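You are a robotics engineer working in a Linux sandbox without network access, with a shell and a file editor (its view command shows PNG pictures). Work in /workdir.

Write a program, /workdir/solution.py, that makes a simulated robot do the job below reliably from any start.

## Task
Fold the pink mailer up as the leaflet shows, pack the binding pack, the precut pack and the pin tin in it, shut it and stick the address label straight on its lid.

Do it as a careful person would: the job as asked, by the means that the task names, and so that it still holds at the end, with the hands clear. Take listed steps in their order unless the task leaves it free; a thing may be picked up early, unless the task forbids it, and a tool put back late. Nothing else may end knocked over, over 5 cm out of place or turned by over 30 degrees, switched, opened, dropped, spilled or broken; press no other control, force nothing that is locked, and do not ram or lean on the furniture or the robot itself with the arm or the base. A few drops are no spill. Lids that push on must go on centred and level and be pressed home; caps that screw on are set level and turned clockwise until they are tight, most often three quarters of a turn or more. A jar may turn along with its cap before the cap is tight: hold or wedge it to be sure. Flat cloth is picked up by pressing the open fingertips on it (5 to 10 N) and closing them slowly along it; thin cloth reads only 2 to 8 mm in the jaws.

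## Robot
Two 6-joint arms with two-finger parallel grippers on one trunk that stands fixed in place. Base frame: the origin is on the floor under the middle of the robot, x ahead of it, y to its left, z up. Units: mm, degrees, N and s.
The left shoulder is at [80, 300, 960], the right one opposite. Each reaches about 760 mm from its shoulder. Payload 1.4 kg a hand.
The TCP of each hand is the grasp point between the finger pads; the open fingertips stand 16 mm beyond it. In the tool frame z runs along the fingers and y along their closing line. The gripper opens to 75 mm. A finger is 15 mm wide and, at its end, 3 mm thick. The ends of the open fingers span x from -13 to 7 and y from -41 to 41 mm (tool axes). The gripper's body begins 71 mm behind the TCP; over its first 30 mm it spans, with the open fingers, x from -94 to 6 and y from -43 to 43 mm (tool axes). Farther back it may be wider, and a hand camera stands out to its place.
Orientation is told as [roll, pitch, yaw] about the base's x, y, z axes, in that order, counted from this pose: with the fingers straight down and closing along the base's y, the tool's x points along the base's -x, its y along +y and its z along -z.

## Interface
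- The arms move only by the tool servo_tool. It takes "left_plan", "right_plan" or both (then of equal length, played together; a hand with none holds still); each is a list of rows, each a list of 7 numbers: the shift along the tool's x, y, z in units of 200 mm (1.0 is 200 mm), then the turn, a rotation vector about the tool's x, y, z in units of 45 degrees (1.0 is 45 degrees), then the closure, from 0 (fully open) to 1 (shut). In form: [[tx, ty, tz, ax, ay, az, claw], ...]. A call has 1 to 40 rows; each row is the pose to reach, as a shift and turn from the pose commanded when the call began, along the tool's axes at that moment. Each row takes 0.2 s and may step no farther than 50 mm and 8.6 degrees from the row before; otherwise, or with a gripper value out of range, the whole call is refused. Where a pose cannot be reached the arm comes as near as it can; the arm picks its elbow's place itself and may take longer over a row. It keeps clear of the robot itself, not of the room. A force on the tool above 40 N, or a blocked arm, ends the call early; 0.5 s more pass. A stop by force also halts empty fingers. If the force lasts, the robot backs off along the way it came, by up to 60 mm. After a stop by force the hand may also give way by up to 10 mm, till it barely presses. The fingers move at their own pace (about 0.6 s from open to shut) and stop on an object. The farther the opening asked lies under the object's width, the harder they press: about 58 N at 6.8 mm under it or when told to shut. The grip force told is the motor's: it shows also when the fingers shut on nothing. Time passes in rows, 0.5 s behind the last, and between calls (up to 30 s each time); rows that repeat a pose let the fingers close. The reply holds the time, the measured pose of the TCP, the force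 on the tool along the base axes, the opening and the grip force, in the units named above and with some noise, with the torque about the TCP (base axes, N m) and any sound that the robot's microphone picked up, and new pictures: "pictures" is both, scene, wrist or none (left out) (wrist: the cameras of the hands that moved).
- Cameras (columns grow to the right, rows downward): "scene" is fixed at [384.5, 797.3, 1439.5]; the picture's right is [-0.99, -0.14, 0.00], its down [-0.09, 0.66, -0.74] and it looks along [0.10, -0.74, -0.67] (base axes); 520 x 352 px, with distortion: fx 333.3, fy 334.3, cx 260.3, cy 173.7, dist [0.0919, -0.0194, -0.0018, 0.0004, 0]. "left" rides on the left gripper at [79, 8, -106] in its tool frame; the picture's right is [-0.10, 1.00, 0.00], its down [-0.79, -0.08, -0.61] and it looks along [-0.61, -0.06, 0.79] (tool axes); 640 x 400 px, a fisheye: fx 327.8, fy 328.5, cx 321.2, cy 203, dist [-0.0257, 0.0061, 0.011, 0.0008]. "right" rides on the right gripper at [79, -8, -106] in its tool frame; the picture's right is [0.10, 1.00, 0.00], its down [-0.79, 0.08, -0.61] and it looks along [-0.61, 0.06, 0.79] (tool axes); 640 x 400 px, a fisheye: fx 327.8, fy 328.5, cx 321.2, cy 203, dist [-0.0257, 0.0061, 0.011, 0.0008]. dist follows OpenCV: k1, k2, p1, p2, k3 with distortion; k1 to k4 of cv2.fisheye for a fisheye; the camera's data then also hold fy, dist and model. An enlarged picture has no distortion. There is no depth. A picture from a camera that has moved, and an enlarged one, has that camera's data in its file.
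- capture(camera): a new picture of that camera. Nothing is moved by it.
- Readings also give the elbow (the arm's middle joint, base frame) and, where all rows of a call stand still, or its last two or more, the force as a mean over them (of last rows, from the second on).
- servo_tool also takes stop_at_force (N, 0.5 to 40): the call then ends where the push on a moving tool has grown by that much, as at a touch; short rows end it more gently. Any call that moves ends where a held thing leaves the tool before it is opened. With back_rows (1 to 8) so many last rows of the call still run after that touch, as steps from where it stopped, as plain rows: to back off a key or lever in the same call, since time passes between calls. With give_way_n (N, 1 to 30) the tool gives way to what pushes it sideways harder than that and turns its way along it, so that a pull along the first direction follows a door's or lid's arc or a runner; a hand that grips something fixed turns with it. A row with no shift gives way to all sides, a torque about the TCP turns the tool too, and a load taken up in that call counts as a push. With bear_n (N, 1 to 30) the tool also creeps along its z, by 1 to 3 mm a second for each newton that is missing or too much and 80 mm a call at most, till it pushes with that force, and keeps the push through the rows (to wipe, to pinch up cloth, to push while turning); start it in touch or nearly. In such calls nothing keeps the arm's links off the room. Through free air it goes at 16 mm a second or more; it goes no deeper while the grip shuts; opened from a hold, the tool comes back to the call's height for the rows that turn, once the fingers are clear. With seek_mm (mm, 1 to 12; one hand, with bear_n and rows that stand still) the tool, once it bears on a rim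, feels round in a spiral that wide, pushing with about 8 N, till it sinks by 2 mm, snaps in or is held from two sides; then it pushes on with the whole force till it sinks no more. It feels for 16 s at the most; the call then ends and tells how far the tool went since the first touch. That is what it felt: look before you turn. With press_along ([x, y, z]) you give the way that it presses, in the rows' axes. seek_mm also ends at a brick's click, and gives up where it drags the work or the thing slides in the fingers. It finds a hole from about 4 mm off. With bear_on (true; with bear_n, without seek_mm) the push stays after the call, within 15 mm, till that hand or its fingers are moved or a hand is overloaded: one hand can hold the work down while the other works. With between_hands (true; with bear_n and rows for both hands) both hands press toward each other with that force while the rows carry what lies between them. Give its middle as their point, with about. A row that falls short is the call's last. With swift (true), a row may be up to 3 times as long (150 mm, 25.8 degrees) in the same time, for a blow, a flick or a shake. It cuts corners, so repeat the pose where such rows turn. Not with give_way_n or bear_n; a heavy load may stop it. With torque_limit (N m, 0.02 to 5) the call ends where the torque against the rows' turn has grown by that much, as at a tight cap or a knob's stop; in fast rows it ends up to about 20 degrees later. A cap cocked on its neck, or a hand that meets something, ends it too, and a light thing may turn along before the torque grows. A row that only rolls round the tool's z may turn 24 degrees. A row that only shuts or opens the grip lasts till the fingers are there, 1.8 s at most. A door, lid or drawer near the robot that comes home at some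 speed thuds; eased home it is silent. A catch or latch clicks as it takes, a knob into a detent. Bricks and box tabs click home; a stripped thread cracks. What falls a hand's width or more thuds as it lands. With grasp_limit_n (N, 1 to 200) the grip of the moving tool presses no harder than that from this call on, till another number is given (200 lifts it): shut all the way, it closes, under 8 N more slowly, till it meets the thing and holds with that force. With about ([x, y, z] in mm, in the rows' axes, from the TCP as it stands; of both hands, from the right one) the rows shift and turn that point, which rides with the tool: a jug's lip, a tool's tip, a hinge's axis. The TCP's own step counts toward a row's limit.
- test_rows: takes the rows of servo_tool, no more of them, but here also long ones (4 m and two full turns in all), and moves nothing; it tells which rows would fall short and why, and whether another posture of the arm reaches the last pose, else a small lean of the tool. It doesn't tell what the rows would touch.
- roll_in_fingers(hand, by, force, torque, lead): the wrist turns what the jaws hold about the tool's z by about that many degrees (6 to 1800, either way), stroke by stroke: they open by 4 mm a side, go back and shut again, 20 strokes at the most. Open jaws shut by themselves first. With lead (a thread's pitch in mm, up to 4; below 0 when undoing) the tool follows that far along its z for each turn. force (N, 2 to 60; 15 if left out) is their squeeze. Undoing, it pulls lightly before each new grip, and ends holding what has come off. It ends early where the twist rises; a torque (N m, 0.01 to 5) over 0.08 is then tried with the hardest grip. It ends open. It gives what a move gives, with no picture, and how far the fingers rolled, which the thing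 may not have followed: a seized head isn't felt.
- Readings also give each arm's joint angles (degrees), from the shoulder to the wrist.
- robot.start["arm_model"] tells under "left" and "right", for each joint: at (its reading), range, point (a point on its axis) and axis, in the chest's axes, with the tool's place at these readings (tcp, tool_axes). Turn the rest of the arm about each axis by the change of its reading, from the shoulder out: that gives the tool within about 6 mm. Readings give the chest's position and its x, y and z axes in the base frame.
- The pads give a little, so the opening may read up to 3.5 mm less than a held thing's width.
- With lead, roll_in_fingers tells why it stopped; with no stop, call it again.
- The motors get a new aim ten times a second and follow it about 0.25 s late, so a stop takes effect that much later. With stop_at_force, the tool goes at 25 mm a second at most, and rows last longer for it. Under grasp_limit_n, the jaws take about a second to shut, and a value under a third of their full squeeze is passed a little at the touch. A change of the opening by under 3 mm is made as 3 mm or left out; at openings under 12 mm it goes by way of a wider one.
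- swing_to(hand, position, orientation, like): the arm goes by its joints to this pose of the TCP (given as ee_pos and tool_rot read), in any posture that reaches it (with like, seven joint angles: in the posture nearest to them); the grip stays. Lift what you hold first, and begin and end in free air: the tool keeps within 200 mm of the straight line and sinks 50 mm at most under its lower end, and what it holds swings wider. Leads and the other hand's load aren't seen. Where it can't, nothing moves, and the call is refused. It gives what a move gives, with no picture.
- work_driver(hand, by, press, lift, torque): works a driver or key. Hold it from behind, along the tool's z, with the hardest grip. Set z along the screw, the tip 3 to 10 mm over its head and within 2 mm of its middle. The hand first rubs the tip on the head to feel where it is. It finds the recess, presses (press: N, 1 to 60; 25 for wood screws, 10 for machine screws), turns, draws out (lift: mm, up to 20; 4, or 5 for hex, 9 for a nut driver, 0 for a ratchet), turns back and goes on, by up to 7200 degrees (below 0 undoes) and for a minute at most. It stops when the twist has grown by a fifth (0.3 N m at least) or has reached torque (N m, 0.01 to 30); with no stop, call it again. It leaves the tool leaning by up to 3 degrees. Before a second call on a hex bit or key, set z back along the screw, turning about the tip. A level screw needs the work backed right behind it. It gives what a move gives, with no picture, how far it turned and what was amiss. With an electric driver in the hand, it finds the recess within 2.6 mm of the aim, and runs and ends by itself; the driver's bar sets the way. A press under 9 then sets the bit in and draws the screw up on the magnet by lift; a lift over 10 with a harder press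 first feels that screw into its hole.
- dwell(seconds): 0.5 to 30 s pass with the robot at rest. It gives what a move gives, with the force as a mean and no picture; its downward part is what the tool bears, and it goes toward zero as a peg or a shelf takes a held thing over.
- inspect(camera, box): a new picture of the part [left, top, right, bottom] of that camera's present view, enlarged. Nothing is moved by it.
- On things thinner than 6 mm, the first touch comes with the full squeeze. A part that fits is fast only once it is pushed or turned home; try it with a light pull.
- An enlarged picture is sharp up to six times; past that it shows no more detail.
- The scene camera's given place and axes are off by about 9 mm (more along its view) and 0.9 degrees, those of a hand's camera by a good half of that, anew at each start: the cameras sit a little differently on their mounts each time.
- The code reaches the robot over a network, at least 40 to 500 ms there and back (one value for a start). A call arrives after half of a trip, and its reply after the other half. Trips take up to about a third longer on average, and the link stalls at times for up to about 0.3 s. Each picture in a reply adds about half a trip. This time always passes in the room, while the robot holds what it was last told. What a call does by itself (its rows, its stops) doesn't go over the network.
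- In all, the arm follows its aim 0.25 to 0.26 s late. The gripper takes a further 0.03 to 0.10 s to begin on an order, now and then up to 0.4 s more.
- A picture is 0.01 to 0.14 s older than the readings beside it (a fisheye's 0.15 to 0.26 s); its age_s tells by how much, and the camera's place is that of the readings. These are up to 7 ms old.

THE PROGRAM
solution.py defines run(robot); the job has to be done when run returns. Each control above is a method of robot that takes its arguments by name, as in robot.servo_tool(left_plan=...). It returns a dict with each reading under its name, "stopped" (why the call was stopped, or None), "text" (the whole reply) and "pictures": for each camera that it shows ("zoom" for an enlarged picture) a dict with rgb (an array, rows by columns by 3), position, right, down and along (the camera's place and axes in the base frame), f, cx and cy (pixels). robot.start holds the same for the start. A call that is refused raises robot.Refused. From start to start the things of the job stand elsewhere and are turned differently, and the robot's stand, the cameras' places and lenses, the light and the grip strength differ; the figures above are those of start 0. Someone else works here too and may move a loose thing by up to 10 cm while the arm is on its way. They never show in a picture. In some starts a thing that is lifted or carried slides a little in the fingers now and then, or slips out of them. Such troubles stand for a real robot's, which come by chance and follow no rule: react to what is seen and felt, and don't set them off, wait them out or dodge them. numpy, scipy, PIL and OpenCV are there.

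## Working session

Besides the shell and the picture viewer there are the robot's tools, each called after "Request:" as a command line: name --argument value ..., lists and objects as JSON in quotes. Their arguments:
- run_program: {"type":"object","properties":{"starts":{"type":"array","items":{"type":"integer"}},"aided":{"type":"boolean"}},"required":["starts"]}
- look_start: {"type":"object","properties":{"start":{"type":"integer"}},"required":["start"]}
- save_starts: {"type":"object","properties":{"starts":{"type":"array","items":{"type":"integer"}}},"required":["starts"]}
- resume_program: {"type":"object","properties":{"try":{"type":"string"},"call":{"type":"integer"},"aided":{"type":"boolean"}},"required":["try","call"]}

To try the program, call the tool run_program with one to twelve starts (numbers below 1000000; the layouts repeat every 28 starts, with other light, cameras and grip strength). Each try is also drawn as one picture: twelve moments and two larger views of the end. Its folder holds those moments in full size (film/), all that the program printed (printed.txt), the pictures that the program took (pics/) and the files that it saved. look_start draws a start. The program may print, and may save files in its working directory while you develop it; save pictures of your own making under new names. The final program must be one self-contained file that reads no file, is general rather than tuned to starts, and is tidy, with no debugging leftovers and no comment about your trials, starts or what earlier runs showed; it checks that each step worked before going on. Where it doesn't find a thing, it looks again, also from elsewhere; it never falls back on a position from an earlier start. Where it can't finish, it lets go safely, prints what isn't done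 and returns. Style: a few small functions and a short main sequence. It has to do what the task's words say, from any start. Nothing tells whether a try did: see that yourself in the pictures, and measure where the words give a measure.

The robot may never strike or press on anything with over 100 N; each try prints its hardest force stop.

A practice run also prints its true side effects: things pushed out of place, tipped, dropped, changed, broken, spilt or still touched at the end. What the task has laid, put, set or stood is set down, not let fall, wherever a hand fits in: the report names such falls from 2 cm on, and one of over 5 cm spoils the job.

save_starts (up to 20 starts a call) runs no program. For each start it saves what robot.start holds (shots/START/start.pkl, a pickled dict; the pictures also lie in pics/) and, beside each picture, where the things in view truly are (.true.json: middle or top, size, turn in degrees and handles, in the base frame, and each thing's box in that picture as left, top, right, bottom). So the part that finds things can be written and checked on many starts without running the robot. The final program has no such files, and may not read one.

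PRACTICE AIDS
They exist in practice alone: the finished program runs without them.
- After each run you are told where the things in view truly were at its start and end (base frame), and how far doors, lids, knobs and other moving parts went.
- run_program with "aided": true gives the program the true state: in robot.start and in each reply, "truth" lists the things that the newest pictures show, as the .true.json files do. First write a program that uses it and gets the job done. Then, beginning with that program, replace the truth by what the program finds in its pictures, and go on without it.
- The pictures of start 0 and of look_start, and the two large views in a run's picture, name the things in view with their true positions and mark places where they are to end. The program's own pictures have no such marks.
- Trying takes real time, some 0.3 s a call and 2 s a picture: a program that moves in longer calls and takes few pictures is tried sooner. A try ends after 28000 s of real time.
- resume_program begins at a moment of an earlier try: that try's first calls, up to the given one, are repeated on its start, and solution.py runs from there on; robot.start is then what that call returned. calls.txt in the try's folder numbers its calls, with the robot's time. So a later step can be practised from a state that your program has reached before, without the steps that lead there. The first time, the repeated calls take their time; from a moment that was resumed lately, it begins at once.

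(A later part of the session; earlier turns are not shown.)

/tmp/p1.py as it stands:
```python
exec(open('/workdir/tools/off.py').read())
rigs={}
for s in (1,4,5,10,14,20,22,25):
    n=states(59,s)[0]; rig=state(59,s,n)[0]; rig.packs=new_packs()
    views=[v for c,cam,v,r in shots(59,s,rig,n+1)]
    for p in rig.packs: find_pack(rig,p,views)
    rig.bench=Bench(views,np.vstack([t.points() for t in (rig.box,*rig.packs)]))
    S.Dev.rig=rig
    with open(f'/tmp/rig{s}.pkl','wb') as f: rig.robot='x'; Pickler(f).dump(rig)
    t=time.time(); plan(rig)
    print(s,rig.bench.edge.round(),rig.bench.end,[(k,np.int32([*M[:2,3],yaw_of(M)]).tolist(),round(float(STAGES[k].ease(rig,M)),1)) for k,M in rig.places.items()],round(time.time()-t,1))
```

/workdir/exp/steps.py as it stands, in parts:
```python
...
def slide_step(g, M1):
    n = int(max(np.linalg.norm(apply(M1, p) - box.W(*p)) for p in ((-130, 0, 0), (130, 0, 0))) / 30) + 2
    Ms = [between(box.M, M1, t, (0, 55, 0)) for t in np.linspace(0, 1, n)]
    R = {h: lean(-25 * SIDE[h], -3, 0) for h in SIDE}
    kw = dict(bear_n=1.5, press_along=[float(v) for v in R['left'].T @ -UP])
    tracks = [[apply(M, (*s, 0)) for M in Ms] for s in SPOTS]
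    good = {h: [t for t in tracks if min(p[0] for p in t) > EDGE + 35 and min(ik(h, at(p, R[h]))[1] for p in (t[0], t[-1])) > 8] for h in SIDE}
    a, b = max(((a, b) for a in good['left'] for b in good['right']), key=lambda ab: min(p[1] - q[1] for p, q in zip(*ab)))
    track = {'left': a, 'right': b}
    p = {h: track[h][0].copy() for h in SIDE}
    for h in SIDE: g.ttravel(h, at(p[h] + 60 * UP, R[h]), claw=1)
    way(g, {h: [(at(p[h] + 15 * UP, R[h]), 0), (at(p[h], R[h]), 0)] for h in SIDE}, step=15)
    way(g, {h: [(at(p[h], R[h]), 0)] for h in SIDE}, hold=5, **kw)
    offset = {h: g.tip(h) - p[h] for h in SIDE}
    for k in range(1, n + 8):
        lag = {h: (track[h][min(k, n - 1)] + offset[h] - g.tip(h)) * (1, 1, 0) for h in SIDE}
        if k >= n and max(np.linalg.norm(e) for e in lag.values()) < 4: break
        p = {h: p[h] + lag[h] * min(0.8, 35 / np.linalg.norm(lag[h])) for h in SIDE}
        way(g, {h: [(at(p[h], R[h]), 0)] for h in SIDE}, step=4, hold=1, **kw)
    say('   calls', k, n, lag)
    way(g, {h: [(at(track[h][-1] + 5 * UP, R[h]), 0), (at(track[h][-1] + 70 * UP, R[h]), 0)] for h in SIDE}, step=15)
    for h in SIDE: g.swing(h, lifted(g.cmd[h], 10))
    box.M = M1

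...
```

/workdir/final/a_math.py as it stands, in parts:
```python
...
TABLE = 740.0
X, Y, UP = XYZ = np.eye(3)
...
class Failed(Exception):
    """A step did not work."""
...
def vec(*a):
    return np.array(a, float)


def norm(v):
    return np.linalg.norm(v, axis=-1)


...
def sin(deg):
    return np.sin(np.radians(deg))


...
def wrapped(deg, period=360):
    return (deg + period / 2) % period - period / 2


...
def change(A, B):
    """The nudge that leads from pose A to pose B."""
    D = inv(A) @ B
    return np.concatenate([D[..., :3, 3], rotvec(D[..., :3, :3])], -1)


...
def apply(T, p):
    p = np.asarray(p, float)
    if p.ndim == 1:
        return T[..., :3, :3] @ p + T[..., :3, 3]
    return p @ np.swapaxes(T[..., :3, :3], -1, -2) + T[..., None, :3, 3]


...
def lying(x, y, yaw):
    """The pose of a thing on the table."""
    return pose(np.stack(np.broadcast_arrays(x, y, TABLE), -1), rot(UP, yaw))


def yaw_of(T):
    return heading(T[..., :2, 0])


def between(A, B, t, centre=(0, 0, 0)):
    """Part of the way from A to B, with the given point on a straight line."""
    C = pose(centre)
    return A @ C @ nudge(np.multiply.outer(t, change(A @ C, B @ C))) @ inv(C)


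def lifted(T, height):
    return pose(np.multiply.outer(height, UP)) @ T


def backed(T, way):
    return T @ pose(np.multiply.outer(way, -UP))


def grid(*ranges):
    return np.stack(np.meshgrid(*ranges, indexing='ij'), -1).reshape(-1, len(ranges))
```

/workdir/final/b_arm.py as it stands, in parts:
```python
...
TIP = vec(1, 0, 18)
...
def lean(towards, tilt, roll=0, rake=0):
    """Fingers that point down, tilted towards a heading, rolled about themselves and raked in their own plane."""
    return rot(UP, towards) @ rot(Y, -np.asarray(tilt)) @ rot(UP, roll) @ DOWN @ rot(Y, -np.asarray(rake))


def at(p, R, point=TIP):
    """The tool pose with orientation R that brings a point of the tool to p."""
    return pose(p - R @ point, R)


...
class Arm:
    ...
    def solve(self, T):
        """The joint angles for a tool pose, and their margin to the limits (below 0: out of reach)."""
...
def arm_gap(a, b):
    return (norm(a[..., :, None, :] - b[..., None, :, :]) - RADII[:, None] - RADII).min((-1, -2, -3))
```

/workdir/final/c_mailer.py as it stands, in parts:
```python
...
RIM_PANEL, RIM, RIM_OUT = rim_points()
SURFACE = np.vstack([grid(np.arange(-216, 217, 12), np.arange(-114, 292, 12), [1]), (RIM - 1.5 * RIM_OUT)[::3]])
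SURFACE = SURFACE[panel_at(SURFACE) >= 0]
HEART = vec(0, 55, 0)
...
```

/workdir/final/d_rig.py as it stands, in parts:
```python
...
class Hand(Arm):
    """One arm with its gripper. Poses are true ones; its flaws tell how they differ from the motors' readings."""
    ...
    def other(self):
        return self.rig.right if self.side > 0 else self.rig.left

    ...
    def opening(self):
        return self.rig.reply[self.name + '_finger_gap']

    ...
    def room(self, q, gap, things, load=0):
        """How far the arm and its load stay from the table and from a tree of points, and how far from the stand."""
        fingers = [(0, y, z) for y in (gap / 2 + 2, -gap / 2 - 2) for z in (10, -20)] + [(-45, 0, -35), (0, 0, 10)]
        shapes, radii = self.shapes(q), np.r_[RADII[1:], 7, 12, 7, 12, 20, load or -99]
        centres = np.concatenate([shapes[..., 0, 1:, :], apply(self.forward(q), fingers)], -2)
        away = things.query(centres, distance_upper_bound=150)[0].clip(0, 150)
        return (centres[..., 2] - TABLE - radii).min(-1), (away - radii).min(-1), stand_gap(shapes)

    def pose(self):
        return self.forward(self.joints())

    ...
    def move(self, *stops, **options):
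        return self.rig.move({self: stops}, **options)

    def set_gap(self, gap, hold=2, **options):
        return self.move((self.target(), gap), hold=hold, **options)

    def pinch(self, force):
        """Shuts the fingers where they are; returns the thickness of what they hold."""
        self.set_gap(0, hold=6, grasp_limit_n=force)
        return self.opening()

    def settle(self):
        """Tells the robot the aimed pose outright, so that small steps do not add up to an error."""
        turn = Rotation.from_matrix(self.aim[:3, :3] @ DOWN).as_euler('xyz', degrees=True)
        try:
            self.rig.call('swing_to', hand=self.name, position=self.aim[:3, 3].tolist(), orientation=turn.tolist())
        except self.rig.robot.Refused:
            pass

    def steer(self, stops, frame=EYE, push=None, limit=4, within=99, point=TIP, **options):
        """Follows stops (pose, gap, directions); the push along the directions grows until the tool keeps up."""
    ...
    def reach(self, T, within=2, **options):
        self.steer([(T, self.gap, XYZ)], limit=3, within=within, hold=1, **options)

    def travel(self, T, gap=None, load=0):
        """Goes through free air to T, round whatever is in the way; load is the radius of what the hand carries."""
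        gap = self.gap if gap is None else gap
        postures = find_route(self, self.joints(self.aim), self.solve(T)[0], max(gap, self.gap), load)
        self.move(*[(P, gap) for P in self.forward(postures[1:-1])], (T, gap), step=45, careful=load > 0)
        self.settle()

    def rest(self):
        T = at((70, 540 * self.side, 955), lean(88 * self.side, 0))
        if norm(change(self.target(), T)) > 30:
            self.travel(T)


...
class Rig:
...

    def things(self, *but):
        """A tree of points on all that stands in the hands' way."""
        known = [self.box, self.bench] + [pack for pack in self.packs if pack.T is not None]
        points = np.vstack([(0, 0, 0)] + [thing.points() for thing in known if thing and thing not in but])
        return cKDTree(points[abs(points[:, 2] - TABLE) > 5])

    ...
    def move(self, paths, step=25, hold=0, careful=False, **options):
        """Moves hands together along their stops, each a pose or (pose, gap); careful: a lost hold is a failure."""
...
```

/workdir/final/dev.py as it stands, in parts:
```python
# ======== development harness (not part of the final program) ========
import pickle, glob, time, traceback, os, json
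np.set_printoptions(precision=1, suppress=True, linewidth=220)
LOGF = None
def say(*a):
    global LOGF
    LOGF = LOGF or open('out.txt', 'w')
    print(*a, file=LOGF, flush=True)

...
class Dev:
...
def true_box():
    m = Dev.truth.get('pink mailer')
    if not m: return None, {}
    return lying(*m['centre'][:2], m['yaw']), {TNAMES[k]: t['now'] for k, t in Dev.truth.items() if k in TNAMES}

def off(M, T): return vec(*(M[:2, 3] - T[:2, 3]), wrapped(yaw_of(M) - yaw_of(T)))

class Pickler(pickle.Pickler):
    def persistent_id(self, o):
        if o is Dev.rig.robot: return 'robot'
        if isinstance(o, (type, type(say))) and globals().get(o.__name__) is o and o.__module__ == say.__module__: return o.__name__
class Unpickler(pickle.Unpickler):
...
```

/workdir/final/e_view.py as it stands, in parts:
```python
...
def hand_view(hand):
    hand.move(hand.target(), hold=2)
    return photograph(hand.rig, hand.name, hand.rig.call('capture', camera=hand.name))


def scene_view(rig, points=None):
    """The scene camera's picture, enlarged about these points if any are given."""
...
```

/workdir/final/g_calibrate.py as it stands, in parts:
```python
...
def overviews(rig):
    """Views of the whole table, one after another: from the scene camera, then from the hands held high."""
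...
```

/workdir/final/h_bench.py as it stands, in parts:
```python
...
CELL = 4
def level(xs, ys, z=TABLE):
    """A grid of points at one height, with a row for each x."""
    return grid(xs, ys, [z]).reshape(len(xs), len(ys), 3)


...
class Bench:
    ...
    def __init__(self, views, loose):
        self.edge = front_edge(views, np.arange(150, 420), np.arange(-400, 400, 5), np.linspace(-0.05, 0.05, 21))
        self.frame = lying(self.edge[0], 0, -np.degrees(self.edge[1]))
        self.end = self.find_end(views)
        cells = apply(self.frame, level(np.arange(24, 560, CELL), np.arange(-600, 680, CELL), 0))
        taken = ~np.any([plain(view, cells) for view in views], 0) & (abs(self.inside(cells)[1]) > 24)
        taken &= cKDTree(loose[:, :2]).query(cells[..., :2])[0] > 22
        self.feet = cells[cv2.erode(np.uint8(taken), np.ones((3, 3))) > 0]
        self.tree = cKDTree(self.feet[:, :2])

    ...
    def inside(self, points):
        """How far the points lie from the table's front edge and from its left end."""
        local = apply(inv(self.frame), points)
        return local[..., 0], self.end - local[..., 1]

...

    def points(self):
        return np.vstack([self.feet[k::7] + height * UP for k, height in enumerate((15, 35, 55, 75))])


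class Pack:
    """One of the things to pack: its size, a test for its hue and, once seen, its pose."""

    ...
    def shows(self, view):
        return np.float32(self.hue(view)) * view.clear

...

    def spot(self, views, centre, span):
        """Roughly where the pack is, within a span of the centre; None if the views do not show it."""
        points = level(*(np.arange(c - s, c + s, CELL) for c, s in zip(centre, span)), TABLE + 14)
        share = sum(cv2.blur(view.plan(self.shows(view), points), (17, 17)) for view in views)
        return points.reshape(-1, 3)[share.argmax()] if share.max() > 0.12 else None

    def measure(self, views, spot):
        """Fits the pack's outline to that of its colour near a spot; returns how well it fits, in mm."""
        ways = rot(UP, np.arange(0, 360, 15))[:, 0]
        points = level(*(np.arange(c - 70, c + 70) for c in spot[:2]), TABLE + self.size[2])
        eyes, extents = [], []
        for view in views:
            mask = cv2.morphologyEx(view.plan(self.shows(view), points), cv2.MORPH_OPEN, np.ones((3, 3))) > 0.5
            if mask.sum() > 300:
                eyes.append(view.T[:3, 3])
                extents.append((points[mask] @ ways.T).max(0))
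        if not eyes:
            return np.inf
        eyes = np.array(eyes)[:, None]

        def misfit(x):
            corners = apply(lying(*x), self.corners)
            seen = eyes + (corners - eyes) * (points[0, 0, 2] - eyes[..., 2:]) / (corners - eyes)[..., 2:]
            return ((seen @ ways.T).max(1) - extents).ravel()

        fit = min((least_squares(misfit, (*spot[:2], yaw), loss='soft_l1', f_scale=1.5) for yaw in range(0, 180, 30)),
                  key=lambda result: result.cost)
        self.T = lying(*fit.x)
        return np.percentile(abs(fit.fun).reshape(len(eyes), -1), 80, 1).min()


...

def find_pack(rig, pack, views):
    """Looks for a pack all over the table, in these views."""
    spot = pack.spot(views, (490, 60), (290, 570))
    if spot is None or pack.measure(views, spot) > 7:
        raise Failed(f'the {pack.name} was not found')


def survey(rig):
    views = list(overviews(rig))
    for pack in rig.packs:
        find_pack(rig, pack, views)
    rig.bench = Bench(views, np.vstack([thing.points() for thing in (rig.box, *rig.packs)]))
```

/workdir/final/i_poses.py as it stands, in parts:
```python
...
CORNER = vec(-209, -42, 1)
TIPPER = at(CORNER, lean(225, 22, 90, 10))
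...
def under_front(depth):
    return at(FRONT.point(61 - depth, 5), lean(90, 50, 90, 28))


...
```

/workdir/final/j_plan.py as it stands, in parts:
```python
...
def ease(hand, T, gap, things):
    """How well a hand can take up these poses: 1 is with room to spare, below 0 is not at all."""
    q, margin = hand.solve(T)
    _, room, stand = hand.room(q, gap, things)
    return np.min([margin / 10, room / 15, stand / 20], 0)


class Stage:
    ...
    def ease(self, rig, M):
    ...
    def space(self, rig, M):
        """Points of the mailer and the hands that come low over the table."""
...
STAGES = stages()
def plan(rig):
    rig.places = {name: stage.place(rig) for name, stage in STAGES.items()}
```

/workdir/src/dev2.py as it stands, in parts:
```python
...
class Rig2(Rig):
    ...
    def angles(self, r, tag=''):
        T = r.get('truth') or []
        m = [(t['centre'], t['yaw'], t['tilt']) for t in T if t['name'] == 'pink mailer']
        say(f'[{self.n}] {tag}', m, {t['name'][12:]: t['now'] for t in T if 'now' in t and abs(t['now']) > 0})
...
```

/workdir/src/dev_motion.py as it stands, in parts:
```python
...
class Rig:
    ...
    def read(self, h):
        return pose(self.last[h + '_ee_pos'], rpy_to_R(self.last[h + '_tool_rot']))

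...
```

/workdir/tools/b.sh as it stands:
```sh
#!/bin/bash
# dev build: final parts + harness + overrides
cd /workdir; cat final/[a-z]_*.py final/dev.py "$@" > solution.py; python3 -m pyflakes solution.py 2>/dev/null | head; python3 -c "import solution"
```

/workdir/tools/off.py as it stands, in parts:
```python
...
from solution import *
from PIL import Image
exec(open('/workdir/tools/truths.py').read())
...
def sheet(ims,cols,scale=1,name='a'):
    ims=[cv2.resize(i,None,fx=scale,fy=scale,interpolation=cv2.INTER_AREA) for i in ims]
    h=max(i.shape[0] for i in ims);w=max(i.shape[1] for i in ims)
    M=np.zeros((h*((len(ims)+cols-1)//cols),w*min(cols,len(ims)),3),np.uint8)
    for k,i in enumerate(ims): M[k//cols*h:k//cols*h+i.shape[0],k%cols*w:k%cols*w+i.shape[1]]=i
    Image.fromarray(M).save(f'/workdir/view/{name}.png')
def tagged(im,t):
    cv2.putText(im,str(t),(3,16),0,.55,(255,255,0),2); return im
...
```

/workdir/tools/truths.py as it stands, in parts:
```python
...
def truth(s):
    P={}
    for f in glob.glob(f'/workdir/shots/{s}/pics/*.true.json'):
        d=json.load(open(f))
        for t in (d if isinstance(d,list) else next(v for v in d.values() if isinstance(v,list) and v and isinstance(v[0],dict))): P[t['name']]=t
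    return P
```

```bash
cd /workdir && python3 - <<'E'
p='final/h_bench.py'; s=open(p).read()
s=s.replace('''        self.T = lying(*fit.x)
        return np.percentile(abs(fit.fun).reshape(len(eyes), -1), 80, 1).min()
''','''        miss = np.percentile(abs(fit.fun).reshape(len(eyes), -1), 80, 1).min()
        if miss < 7:
            before = 0 if self.T is None else yaw_of(self.T)
            self.T = lying(*fit.x[:2], before + wrapped(fit.x[2] - before, 90 if self.size[0] == self.size[1] else 180))
        return miss < 7
''').replace('''returns how well it fits, in mm."""''','''returns whether it fits."""''').replace('''        if not eyes:
            return np.inf
''','''        if not eyes:
            return False
''').replace('''def find_pack(rig, pack, views):
    """Looks for a pack all over the table, in these views."""
    spot = pack.spot(views, (490, 60), (290, 570))
    if spot is None or pack.measure(views, spot) > 7:
        raise Failed(f'the {pack.name} was not found')


def survey(rig):
    views = list(overviews(rig))
    for pack in rig.packs:
        find_pack(rig, pack, views)
''','''def find_pack(rig, pack, views=()):
    """Looks for a pack all over the table: in these views, then in new ones."""
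    def found(views):
        return pack.find(views, (490, 60), (290, 570))

    if not (views and found(views)) and not any(found([view]) for view in overviews(rig)):
        raise Failed(f'the {pack.name} was not found')


def survey(rig):
    views = list(overviews(rig))
    for pack in rig.packs:
        find_pack(rig, pack, views)
''').replace('''    def spot(self, views, centre, span):
        """Roughly where the pack is, within a span of the centre; None if the views do not show it."""
        points = level(*(np.arange(c - s, c + s, CELL) for c, s in zip(centre, span)), TABLE + 14)
        share = sum(cv2.blur(view.plan(self.shows(view), points), (17, 17)) for view in views)
        return points.reshape(-1, 3)[share.argmax()] if share.max() > 0.12 else None
''','''    def find(self, views, centre, span):
        """Looks for the pack within a span of the centre; returns whether the views show it."""
        points = level(*(np.arange(c - s, c + s, CELL) for c, s in zip(centre, span)), TABLE + 14)
        share = sum(cv2.blur(view.plan(self.shows(view), points), (17, 17)) for view in views)
        return share.max() > 0.12 and self.measure(views, points.reshape(-1, 3)[share.argmax()])
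''').replace('''    def points(self):
        return apply(self.T, grid(*[np.linspace(-0.5, 0.5, 5)] * 2, (0.8,)) * self.size)
''','''    def points(self):
        return apply(self.T, grid(*[np.linspace(-0.5, 0.5, 5)] * 2, (0.8,)) * self.size)

    def width(self, grasp):
        return abs(grasp[..., :2, 1]) @ self.size[:2]
''')
open(p,'w').write(s)
E
cat > final/k_packs.py <<'E'


# ---------------------------------------------------------------- moving the packs

def grasps(headings, rakes):
    """Tool poses in a pack's frame."""
    return at(7 * UP, lean(*grid(headings, rakes).T))


def grasp_ease(hand, pack, T, grasp):
    things, gap = hand.rig.things(pack), min(pack.width(grasp) + 20, 75)
    return np.min([ease(hand, P, gap, things) for P in (T @ grasp, backed(T @ grasp, 90), lifted(T @ grasp, 40))], 0)


def packing_ease(rig, pack, T):
    """How well the pack can be taken from these poses in the way it goes into the box."""
    return np.max([grasp_ease(rig.hand(pack.side), pack, T, G) for G in grasps(pack.across, [pack.rake])], 0)


def pick(hand, pack, grasp):
    rig, width = hand.rig, pack.width(grasp)
    hand.travel(backed(pack.T @ grasp, 90), min(width + 20, 75))
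    expected = pack.T
    if not pack.find([hand_view(hand)], pack.T[:2, 3], (150, 150)):
        find_pack(rig, pack)
    if norm(change(expected, pack.T)) > 25:
        raise Failed(f'the {pack.name} has been moved')
    T = pack.T @ grasp
    hand.reach(backed(T, 25), 3)
    hand.reach(T)
    if not width - 6 < hand.pinch(12) < width + 3:
        raise Failed(f'the {pack.name} is not between the fingers')
    pack.T = None
    hand.move(lifted(T, 20), lifted(T, 40), step=20, careful=True)


def put(hand, pack, grasp, T, height):
    width = pack.width(grasp)
    hand.reach(lifted(T @ grasp, 25), 3, careful=True)
    if hand.opening() < width - 6:
        raise Failed(f'the {pack.name} has slipped out')
    hand.reach(lifted(T @ grasp, 1))
    hand.set_gap(width + 6)
    hand.move(lifted(T @ grasp, height), step=20)
    pack.T = T
    if not pack.find([hand_view(hand)], T[:2, 3], (60, 60)):
        find_pack(hand.rig, pack)


def free_room(rig, pack, places, busy):
    """How far a pack at these places stays from the busy points, other things and the table's edges."""
    front, left = rig.bench.inside(places)
    others = [other.points() for other in rig.packs if other is not pack and other.T is not None]
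    away = cKDTree(np.vstack([busy, *others])[:, :2]).query(places[..., :2])[0]
    return np.min([away, rig.bench.room(places), front + 15, abs(left) + 20], 0) - norm(pack.size[:2]) / 2


def park(rig, pack, busy):
    """Moves a pack to where it is out of the way and easy to take."""
    if pack.T is None:
        find_pack(rig, pack)
    if min(free_room(rig, pack, pack.T[:3, 3], busy) / 25, packing_ease(rig, pack, pack.T)) > 0.6:
        return
    places = grid(range(220, 720, 20), range(-560, 640, 20), [TABLE])
    room = np.minimum(free_room(rig, pack, places, busy) / 25, 1.5)
    roomy = room >= min(1, np.sort(room)[-60])
    T = lying(*places[roomy, :2].T[..., None], np.arange(0, 360, 30))
    worth = np.minimum(room[roomy, None], packing_ease(rig, pack, T))
    worth = np.minimum(worth, 1.5) - norm(T[..., :3, 3] - pack.T[:3, 3]) / 1000
    order = np.argsort(-worth, None)[:300]
    T, worth, options = T.reshape(-1, 4, 4)[order], worth.ravel()[order], []
    for hand, grasp in itertools.product(rig.hands, grasps(range(0, 360, 90), (0, 15, 30, 45))):
        if pack.width(grasp) < 62:
            scores = np.minimum(grasp_ease(hand, pack, T, grasp), min(grasp_ease(hand, pack, pack.T, grasp), 1.5))
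            scores = np.minimum(scores, worth) + 0.1 * (scores + worth) - pack.width(grasp) / 500
            options.append((scores.max(), hand, grasp, T[scores.argmax()]))
    _, hand, grasp, goal = max(options, key=lambda option: option[0])
    hand.other.rest()
    pick(hand, pack, grasp)
    hand.travel(lifted(goal @ grasp, 45), load=45)
    put(hand, pack, grasp, goal, 80)


def clear_table(rig):
    """Moves the packs out of the way of the blank and the hands."""
    spaces = [STAGES[name].space(rig, M) for name, M in rig.places.items()]
    swept = apply(drag_path(rig, rig.places['front'], ()), SURFACE[::3]).reshape(-1, 3)
    for pack in rig.packs:
        attempt(rig, park, pack, np.vstack([*spaces, swept]))


# ---------------------------------------------------------------- dragging the flat blank

DRAG_SPOTS = np.array([(s * u, v, 0) for s in (1, -1) for u, v in (
    (124, 0), (115, 86), (115, -86), (110, 185), (50, -90), (50, 180), (60, 0))])


def drag_path(rig, goal, packs):
    """Poses that lead the blank to the goal, in a bow round whatever stands on the table."""
    tree = cKDTree(np.vstack([rig.bench.feet] + [pack.points() for pack in packs])[:, :2])
    first, last, t = rig.box.M @ pose(HEART), goal @ pose(HEART), np.linspace(0, 1, 25)[:, None]
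    turn, best = wrapped(yaw_of(last) - yaw_of(first)), (np.inf, None)
    for *bow, turn in grid(*[range(-120, 121, 40)] * 2, (turn, turn - 360 * np.sign(turn))):
        hearts = first[:3, 3] * (1 - t) + last[:3, 3] * t + vec(*bow, 0) * np.minimum(1.5 * sin(180 * t), 1)
        path = lying(*hearts[:, :2].T, yaw_of(first) + turn * t[:, 0]) @ pose(-HEART)
        rim = apply(path, RIM[::5])
        room = tree.query(rim[..., :2], distance_upper_bound=25)[0].min(1)
        room = np.min([room, rig.bench.inside(hearts)[0] - 70, 560 - hearts[:, 0]], 0)
        cost = 40 * np.maximum(25 - room, 0).mean() + norm(np.diff(rim, axis=0)).max(1).sum()
        best = min(best, (cost, path), key=lambda tried: tried[0])
    return best[1]


def drag_tracks(rig, path, R):
    """For each hand, the way of a spot of the blank that it can follow, as far from the other's as may be."""
    tracks = np.swapaxes(apply(path, DRAG_SPOTS), 0, 1)
    things, scores, shapes = rig.things(rig.box), [], []
    for hand in rig.hands:
        T = at(tracks, R[hand])
        scores.append(np.minimum(ease(hand, T, 0, things), (rig.bench.inside(tracks)[0] - 15) / 20).min(1))
        shapes.append(hand.shapes(hand.solve(T[:, [0, len(path) // 2, -1]])[0]))
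    apart = (tracks[:, None, :, 1] - tracks[None, :, :, 1]).min(2)
    worth = np.minimum(np.minimum.outer(*scores), arm_gap(shapes[0][:, None], shapes[1]).min(2) / 25)
    best = np.unravel_index((np.minimum(worth, 1) + apart / 400).argmax(), apart.shape)
    return dict(zip(rig.hands, tracks[list(best)]))


def drag(rig, path):
    """Drags the blank along a path, with the shut fingers of both hands pressed on it."""
    R = {hand: lean(-25 * hand.side, -3) for hand in rig.hands}
    tracks = drag_tracks(rig, path, R)
    aims = {hand: track[0] for hand, track in tracks.items()}
    bear = {'bear_n': 1.5, 'press_along': (R[rig.left].T @ -UP).tolist()}

    def go(heights, **options):
        rig.move({hand: [at(p + h * UP, R[hand]) for h in heights] for hand, p in aims.items()}, **options)

    def tip(hand):
        return apply(hand.pose(), TIP) * (1, 1, 0) + TABLE * UP

    for hand in sorted(rig.hands, key=lambda hand: hand.side * (tip(hand) - aims[hand])[1]):
        hand.travel(at(aims[hand] + 50 * UP, R[hand]), 0)
    go((15, 0), step=15)
    go((0,), hold=5, **bear)
    tracks = {hand: track + tip(hand) - track[0] for hand, track in tracks.items()}
    for k in range(1, len(path) + 7):
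        lags = {hand: track[min(k, len(path) - 1)] - tip(hand) for hand, track in tracks.items()}
        if k >= len(path) and max(map(norm, lags.values())) < 4:
            break
        aims = {hand: aims[hand] + lag * min(0.8, 35 / (norm(lag) + 1e-9)) for hand, lag in lags.items()}
        go((0,), step=4, hold=1, **bear)
    aims = {hand: tip(hand) for hand in rig.hands}
    go((5, 60), step=15)
    for hand in rig.hands:
        hand.settle()


def drag_to_edge(rig):
    """Drags the blank, stroke by stroke, to where its front wall can be raised."""
    stage, goal = STAGES['front'], rig.places['front']
    enough = 0.7 * min(stage.ease(rig, goal), 1) - 0.1
    for _ in range(14):
        look(rig)
        if stage.ease(rig, rig.box.M) > enough:
            return
        path = drag_path(rig, goal, rig.packs)
        way = np.r_[0, norm(np.diff(apply(path, DRAG_SPOTS[[0, 7]]), axis=0)).max(1).cumsum()]
        length = min(way[-1], 200)
        path = path[abs(way - np.linspace(0, length, int(length / 30) + 2)[:, None]).argmin(1)]
        path[-1] = between(path[0], path[-1], 1.1, HEART)
        drag(rig, path)
    raise Failed('the blank could not be dragged to the edge of the table')
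E
cat > final/z_main.py <<'E'


# ---------------------------------------------------------------- the job

def let_go(rig):
    """Opens the hands and draws them back from whatever they touch."""
    for hand in rig.hands:
        T = hand.pose()
        try:
            hand.move(T, (T, max(hand.opening() + 12, 25)), hold=2)
            hand.move(lifted(backed(T, 40), 25))
        except Failed:
            pass
        hand.settle()


def attempt(rig, step, *arguments, tries=4):
    """Does a step, and does it anew if it fails."""
    for left in reversed(range(tries)):
        try:
            return step(rig, *arguments)
        except Failed as trouble:
            print(trouble)
            let_go(rig)
            if not left:
                raise
E
python3 - <<'E'
p='/workdir/final/d_rig.py'; s=open(p).read()
s=s.replace('''    def things(self, *but):''','''    def hand(self, side):
        return self.left if side > 0 else self.right

    def things(self, *but):''').replace("return self.rig.right if self.side > 0 else self.rig.left","return self.rig.hand(-self.side)")
s=s.replace("        gap = self.gap if gap is None else gap\n","        gap = self.gap if gap is None else gap\n")
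open(p,'w').write(s)
p='/workdir/final/dev.py'; s=open(p).read()
s=s.replace('''class Pickler(''','''def print(*a): say(f'   [{Dev.n}] !!!', *a)
def short(k): return ''.join(w[0] for w in k.split()) if ' ' in k else k
def report(rig, tag=''):
    M, A = true_box(); m = Dev.truth['pink mailer']
    say(f'[{Dev.n}] {tag} true', np.int32([*m['centre'], m['yaw'], m['tilt']]), 'off', off(rig.box.M, M), ' '.join(f'{short(k)}={v:.0f}' + (f'({rig.box.angles[k]:.0f})' if abs(rig.box.angles[k] - v) > 3 else '') for k, v in A.items() if abs(v - rig.box.angles[k]) > 3 or abs(v) > 2.5 and (abs(v - 90) > 3.5 or k.split()[-1] in ('wing', 'tuck', 'lid'))))
def peek(rig, tag=''):
    scene_view(rig, rig.box.points()); report(rig, 'peek ' + tag)
_look = look
def look(rig, *a, **k):
    try:
        seen = _look(rig, *a, **k)
    except Failed:
        report(rig, 'LOOK FAILED'); raise
    report(rig, f'look {seen.seen}/{seen.agreement:.2f}')
    return seen

class Pickler(''')
open(p,'w').write(s)
E
cat > exp/f3.py <<'E'
_put = put
def put(hand, pack, grasp, T, height):
    _put(hand, pack, grasp, T, height)
    t = Dev.truth[pack.name]
    say(f'[{Dev.n}] put', pack.name, hand.name, np.int32([*T[:2, 3], yaw_of(T)]), 'seen', off(pack.T, T), 'true', t['centre'], t['tilt'])
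def plan_(rig):
    plan(rig); say(rig.bench.edge, rig.bench.end, [(k, np.int32([*M[:2,3],yaw_of(M)]).tolist(), round(float(STAGES[k].ease(rig,M)),1)) for k,M in rig.places.items()])
STEPS = [('cal', calibrate), ('survey', survey), ('plan', plan_), ('clear', clear_table), ('drag', drag_to_edge)]
E
tools/b.sh exp/f3.py
cat > /tmp/p2.py <<'E'
exec(open('/workdir/tools/off.py').read())
def load(s):
    u=Unpickler(open(f'/tmp/rig{s}.pkl','rb')); u.robot=None; return u.load()
def px(p): return np.int32(np.c_[(650-p[...,1].ravel()),(900-p[...,0].ravel())]*0.37)
def dots(im,p,c):
    for a in px(p): cv2.circle(im,a.tolist(),1,c,-1)
ims=[]
for s in (1,4,5,10,14,20,22,25):
    rig=load(s); plan(rig); t=time.time()
    im=np.full((280,480,3),255,np.uint8)
    path=drag_path(rig,rig.places['front'],())
    dots(im,apply(path,RIM[::3]),(255,220,220))
    for name,M in rig.places.items(): dots(im,STAGES[name].space(rig,M),(200,200,255))
    dots(im,rig.bench.feet,(0,0,0)); dots(im,apply(rig.box.M,RIM),(255,0,0)); dots(im,apply(rig.places['front'],RIM),(200,0,200))
    dots(im,apply(rig.bench.frame,grid([0],range(-600,650,5),[0])),(0,0,0)); dots(im,apply(rig.bench.frame,grid(range(0,600,5),[rig.bench.end],[0])),(0,0,0))
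    for p in rig.packs: dots(im,p.points(),(255,160,0))
    S.pick=lambda hand,pack,grasp: None
    def fput(hand,pack,grasp,T,h):
        print(' ',s,pack.name,hand.name,np.int32([*T[:2,3],yaw_of(T)]),grasp_ease(hand,pack,pack.T,grasp).round(1),grasp_ease(hand,pack,T,grasp).round(1),packing_ease(rig,pack,T).round(1)); pack.T=T
    S.put=fput; Hand.travel=lambda *a,**k:None
    clear_table(rig)
    for p in rig.packs: dots(im,p.points(),(0,160,0))
    ims.append(tagged(im,s)); print(s,round(time.time()-t,1))
sheet(ims,3)
E
python3 /tmp/p2.py
```

```text
Traceback (most recent call last):
  File "/tmp/p2.py", line 21, in <module>
    clear_table(rig)
    ~~~~~~~~~~~^^^^^
  File "/workdir/solution.py", line 1334, in clear_table
    attempt(rig, park, pack, np.vstack([*spaces, swept]))
    ~~~~~~~^^^^^^^^^^^^^^^^^^^^^^^^^^^^^^^^^^^^^^^^^^^^^^
  File "/workdir/solution.py", line 1438, in attempt
    return step(rig, *arguments)
  File "/workdir/solution.py", line 1307, in park
    if min(free_room(rig, pack, pack.T[:3, 3], busy) / 25, packing_ease(rig, pack, pack.T)) > 0.6:
           ~~~~~~~~~^^^^^^^^^^^^^^^^^^^^^^^^^^^^^^^^
  File "/workdir/solution.py", line 1300, in free_room
    return np.min([away, rig.bench.room(places), front + 15, abs(left) + 20], 0) - norm(pack.size[:2]) / 2
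                         ~~~~~~~~~~~~~~^^^^^^^^
  File "/workdir/solution.py", line 1000, in room
    return self.tree.query(points[..., :2], distance_upper_bound=100)[0].clip(0, 100)
           ^^^^^^^^^^^^^^^^^^^^^^^^^^^^^^^^^^^^^^^^^^^^^^^^^^^^^^^^^^^^^^^^^^
AttributeError: 'float' object has no attribute 'clip'
```

```bash
cd /workdir && sed -i 's/return self.tree.query(points\[..., :2\], distance_upper_bound=100)\[0\].clip(0, 100)/return np.minimum(self.tree.query(points[..., :2], distance_upper_bound=100)[0], 100)/' final/h_bench.py && sed -i 's/away = things.query(centres, distance_upper_bound=150)\[0\].clip(0, 150)/away = np.minimum(things.query(centres, distance_upper_bound=150)[0], 150)/' final/d_rig.py && tools/b.sh exp/f3.py && python3 /tmp/p2.py
```

```text
Traceback (most recent call last):
  File "/tmp/p2.py", line 21, in <module>
    clear_table(rig)
    ~~~~~~~~~~~^^^^^
  File "/workdir/solution.py", line 1334, in clear_table
    attempt(rig, park, pack, np.vstack([*spaces, swept]))
    ~~~~~~~^^^^^^^^^^^^^^^^^^^^^^^^^^^^^^^^^^^^^^^^^^^^^^
  File "/workdir/solution.py", line 1438, in attempt
    return step(rig, *arguments)
  File "/workdir/solution.py", line 1326, in park
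    put(hand, pack, grasp, goal, 80)
    ~~~^^^^^^^^^^^^^^^^^^^^^^^^^^^^^
  File "/tmp/p2.py", line 19, in fput
    print(' ',s,pack.name,hand.name,np.int32([*T[:2,3],yaw_of(T)]),grasp_ease(hand,pack,pack.T,grasp).round(1),grasp_ease(hand,pack,T,grasp).round(1),packing_ease(rig,pack,T).round(1)); pack.T=T
    ~~~~~^^^^^^^^^^^^^^^^^^^^^^^^^^^^^^^^^^^^^^^^^^^^^^^^^^^^^^^^^^^^^^^^^^^^^^^^^^^^^^^^^^^^^^^^^^^^^^^^^^^^^^^^^^^^^^^^^^^^^^^^^^^^^^^^^^^^^^^^^^^^^^^^^^^^^^^^^^^^^^^^^^^^^^^^^^^^^^^
  File "/workdir/solution.py", line 1486, in print
    def print(*a): say(f'   [{Dev.n}] !!!', *a)
                   ~~~^^^^^^^^^^^^^^^^^^^^^^^^^
  File "/workdir/solution.py", line 1452, in say
    print(*a, file=LOGF, flush=True)
    ~~~~~^^^^^^^^^^^^^^^^^^^^^^^^^^^
TypeError: print() got an unexpected keyword argument 'file'
```

View /workdir/view/a.png

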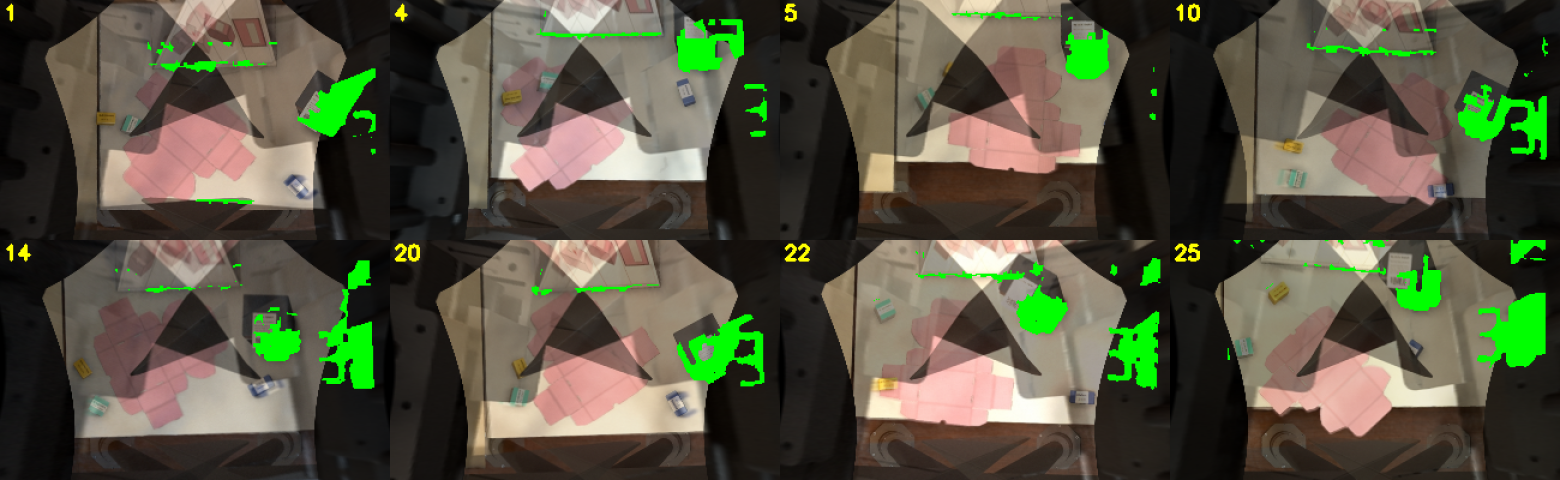

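```bash
cd /workdir && python3 - <<'E'
p='/workdir/final/dev.py'; s=open(p).read()
s=s.replace("    print(*a, file=LOGF, flush=True)","    builtins.print(*a, file=LOGF, flush=True)").replace("import pickle, glob,","import builtins, pickle, glob,")
open(p,'w').write(s)
p='/workdir/tools/off.py'; s=open(p).read()
s=s.replace("from PIL import Image","print=builtins.print\nfrom PIL import Image")
s+='''def px(p): return np.int32(np.c_[(650-p[...,1].ravel()),(900-p[...,0].ravel())]*0.37)
def dots(im,p,c):
    for a in px(p): cv2.circle(im,a.tolist(),1,c,-1)
'''
open(p,'w').write(s)
E
sed -i 's/np.arange(24, 560, CELL)/np.arange(50, 560, CELL)/' final/h_bench.py; tools/b.sh exp/f3.py && python3 /tmp/p1.py | head -1; python3 /tmp/p1.py >/dev/null; python3 /tmp/p2.py
```

```text
1 [202.   0.] 320 [('front', [370, 108, -37], 0.3), ('back', [353, -26, -66], 1.1), ('left', [450, 50, -72], 1.4), ('right', [442, -20, -104], 1.4)] 1.7
  1 binding pack right [ 280 -320  -90] 1.8 3.0 1.8
  1 pin tin left [400 460 -59] 2.5 1.7 3.1
  1 precut pack left [280 400 119] 2.0 1.7 2.2
1 3.3
  4 pin tin left [560 380  59] 1.4 3.6 2.2
  4 precut pack left [400 460  90] 1.8 3.8 3.7
4 2.4
  5 pin tin left [620 360  90] 1.9 5.5 1.6
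  5 precut pack left [480 340 -30] 3.7 5.9 3.3
5 2.1
  10 binding pack right [ 320 -400   59] 2.7 2.9 2.4
  10 pin tin left [340 440 -30] 2.6 3.4 3.6
  10 precut pack left [420 500 119] 2.3 2.3 3.1
10 2.9
  14 binding pack right [ 340 -360  -90] 2.2 3.7 3.2
  14 pin tin left [460 500 -30] 2.3 1.9 4.9
  14 precut pack left [340 500 -59] 4.0 3.2 3.4
14 2.8
  20 binding pack right [ 340 -400 -120] 2.9 2.4 3.0
  20 pin tin left [400 460  59] 2.6 2.6 2.8
  20 precut pack left [300 420 -59] 3.8 2.0 2.0
20 3.1
  22 binding pack right [ 520 -360   90] 3.1 2.3 2.5
  22 pin tin left [420 480  29] 3.4 2.2 1.9
  22 precut pack left [440 600 -30] 3.7 2.4 1.9
22 3.0
  25 binding pack right [ 540 -300   29] 2.7 3.1 2.7
  25 pin tin left [560 540 -90] -0.0 4.1 1.7
25 1.9
```

View /workdir/view/a.png

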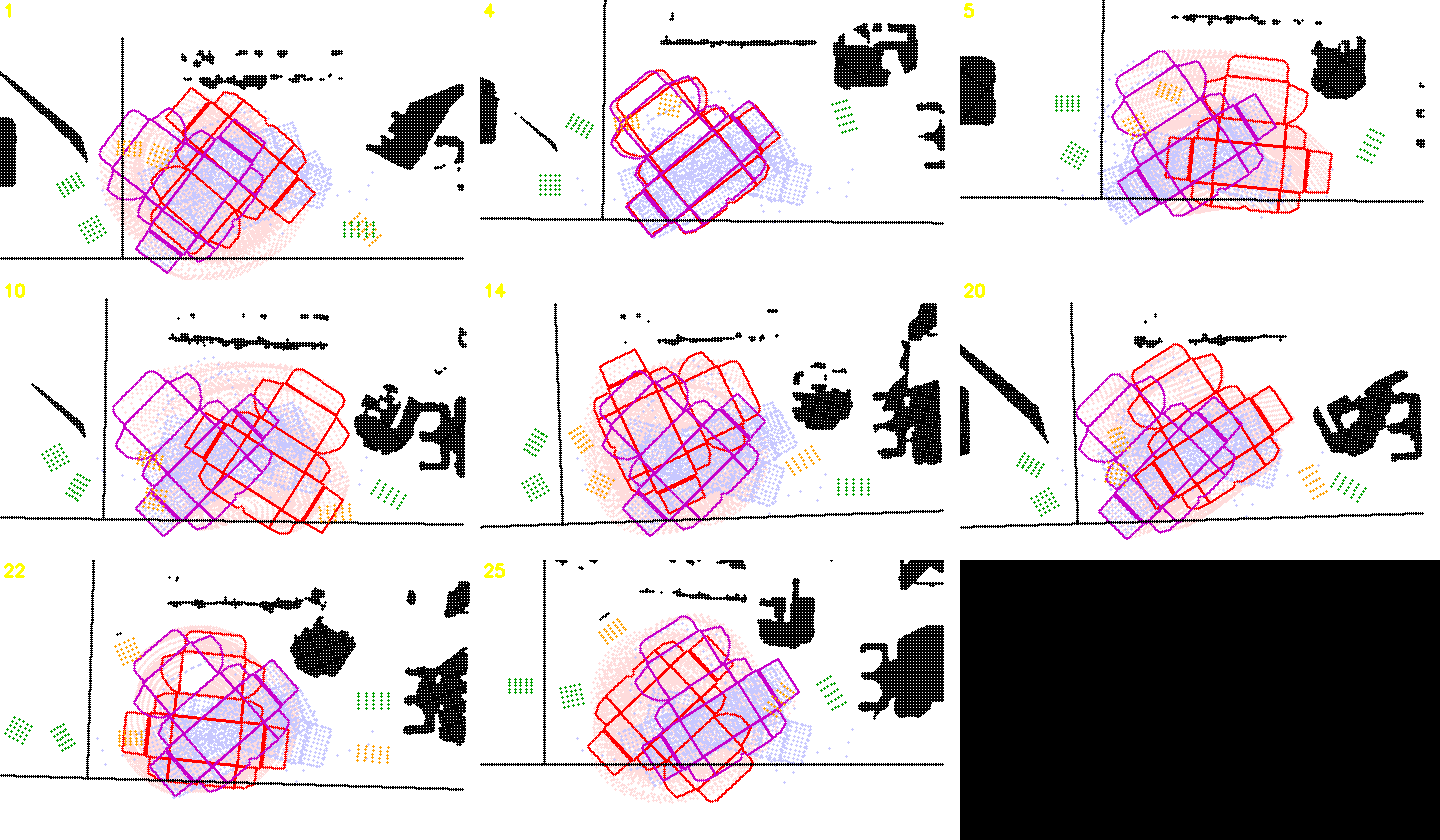

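```bash
cd /workdir && cat >> exp/f3.py <<'E'
def seesaw_test(rig):
    left, right, box = rig.left, rig.right, rig.box
    left.travel(lifted(box.M @ TIPPER, 40), 0)
    right.travel(lifted(box.M @ under_front(-25), 30), 0)
    look(rig, hands=rig.hands)
    M = box.M
    say('overhang', rig.bench.inside(apply(M, CORNER))[0])
    right.reach(M @ under_front(-25))
    left.reach(lifted(M @ TIPPER, 8))
    push = None
    for depth in (0, -5, -10, -15, -20):
        push = left.steer([(lifted(M @ TIPPER, depth), 0, XYZ)], push=push, limit=4, within=2, hold=1)
        peek(rig, f'depth {depth} push {push}'); hand_view(right)
STEPS += [('seesaw', seesaw_test)]
E
tools/b.sh exp/f3.py; cat > tools/out.sh <<'E'
#!/bin/bash
# tools/out.sh RUN [grep pattern] : out.txt of all starts of a run
cd /workdir; for d in runs/$(printf %03d $1)_start*; do echo "--- $d"; grep -E "${2:-.}" $d/out.txt | cut -c1-${3:-220}; done
E
chmod +x tools/out.sh
```

```text
(no output)
```

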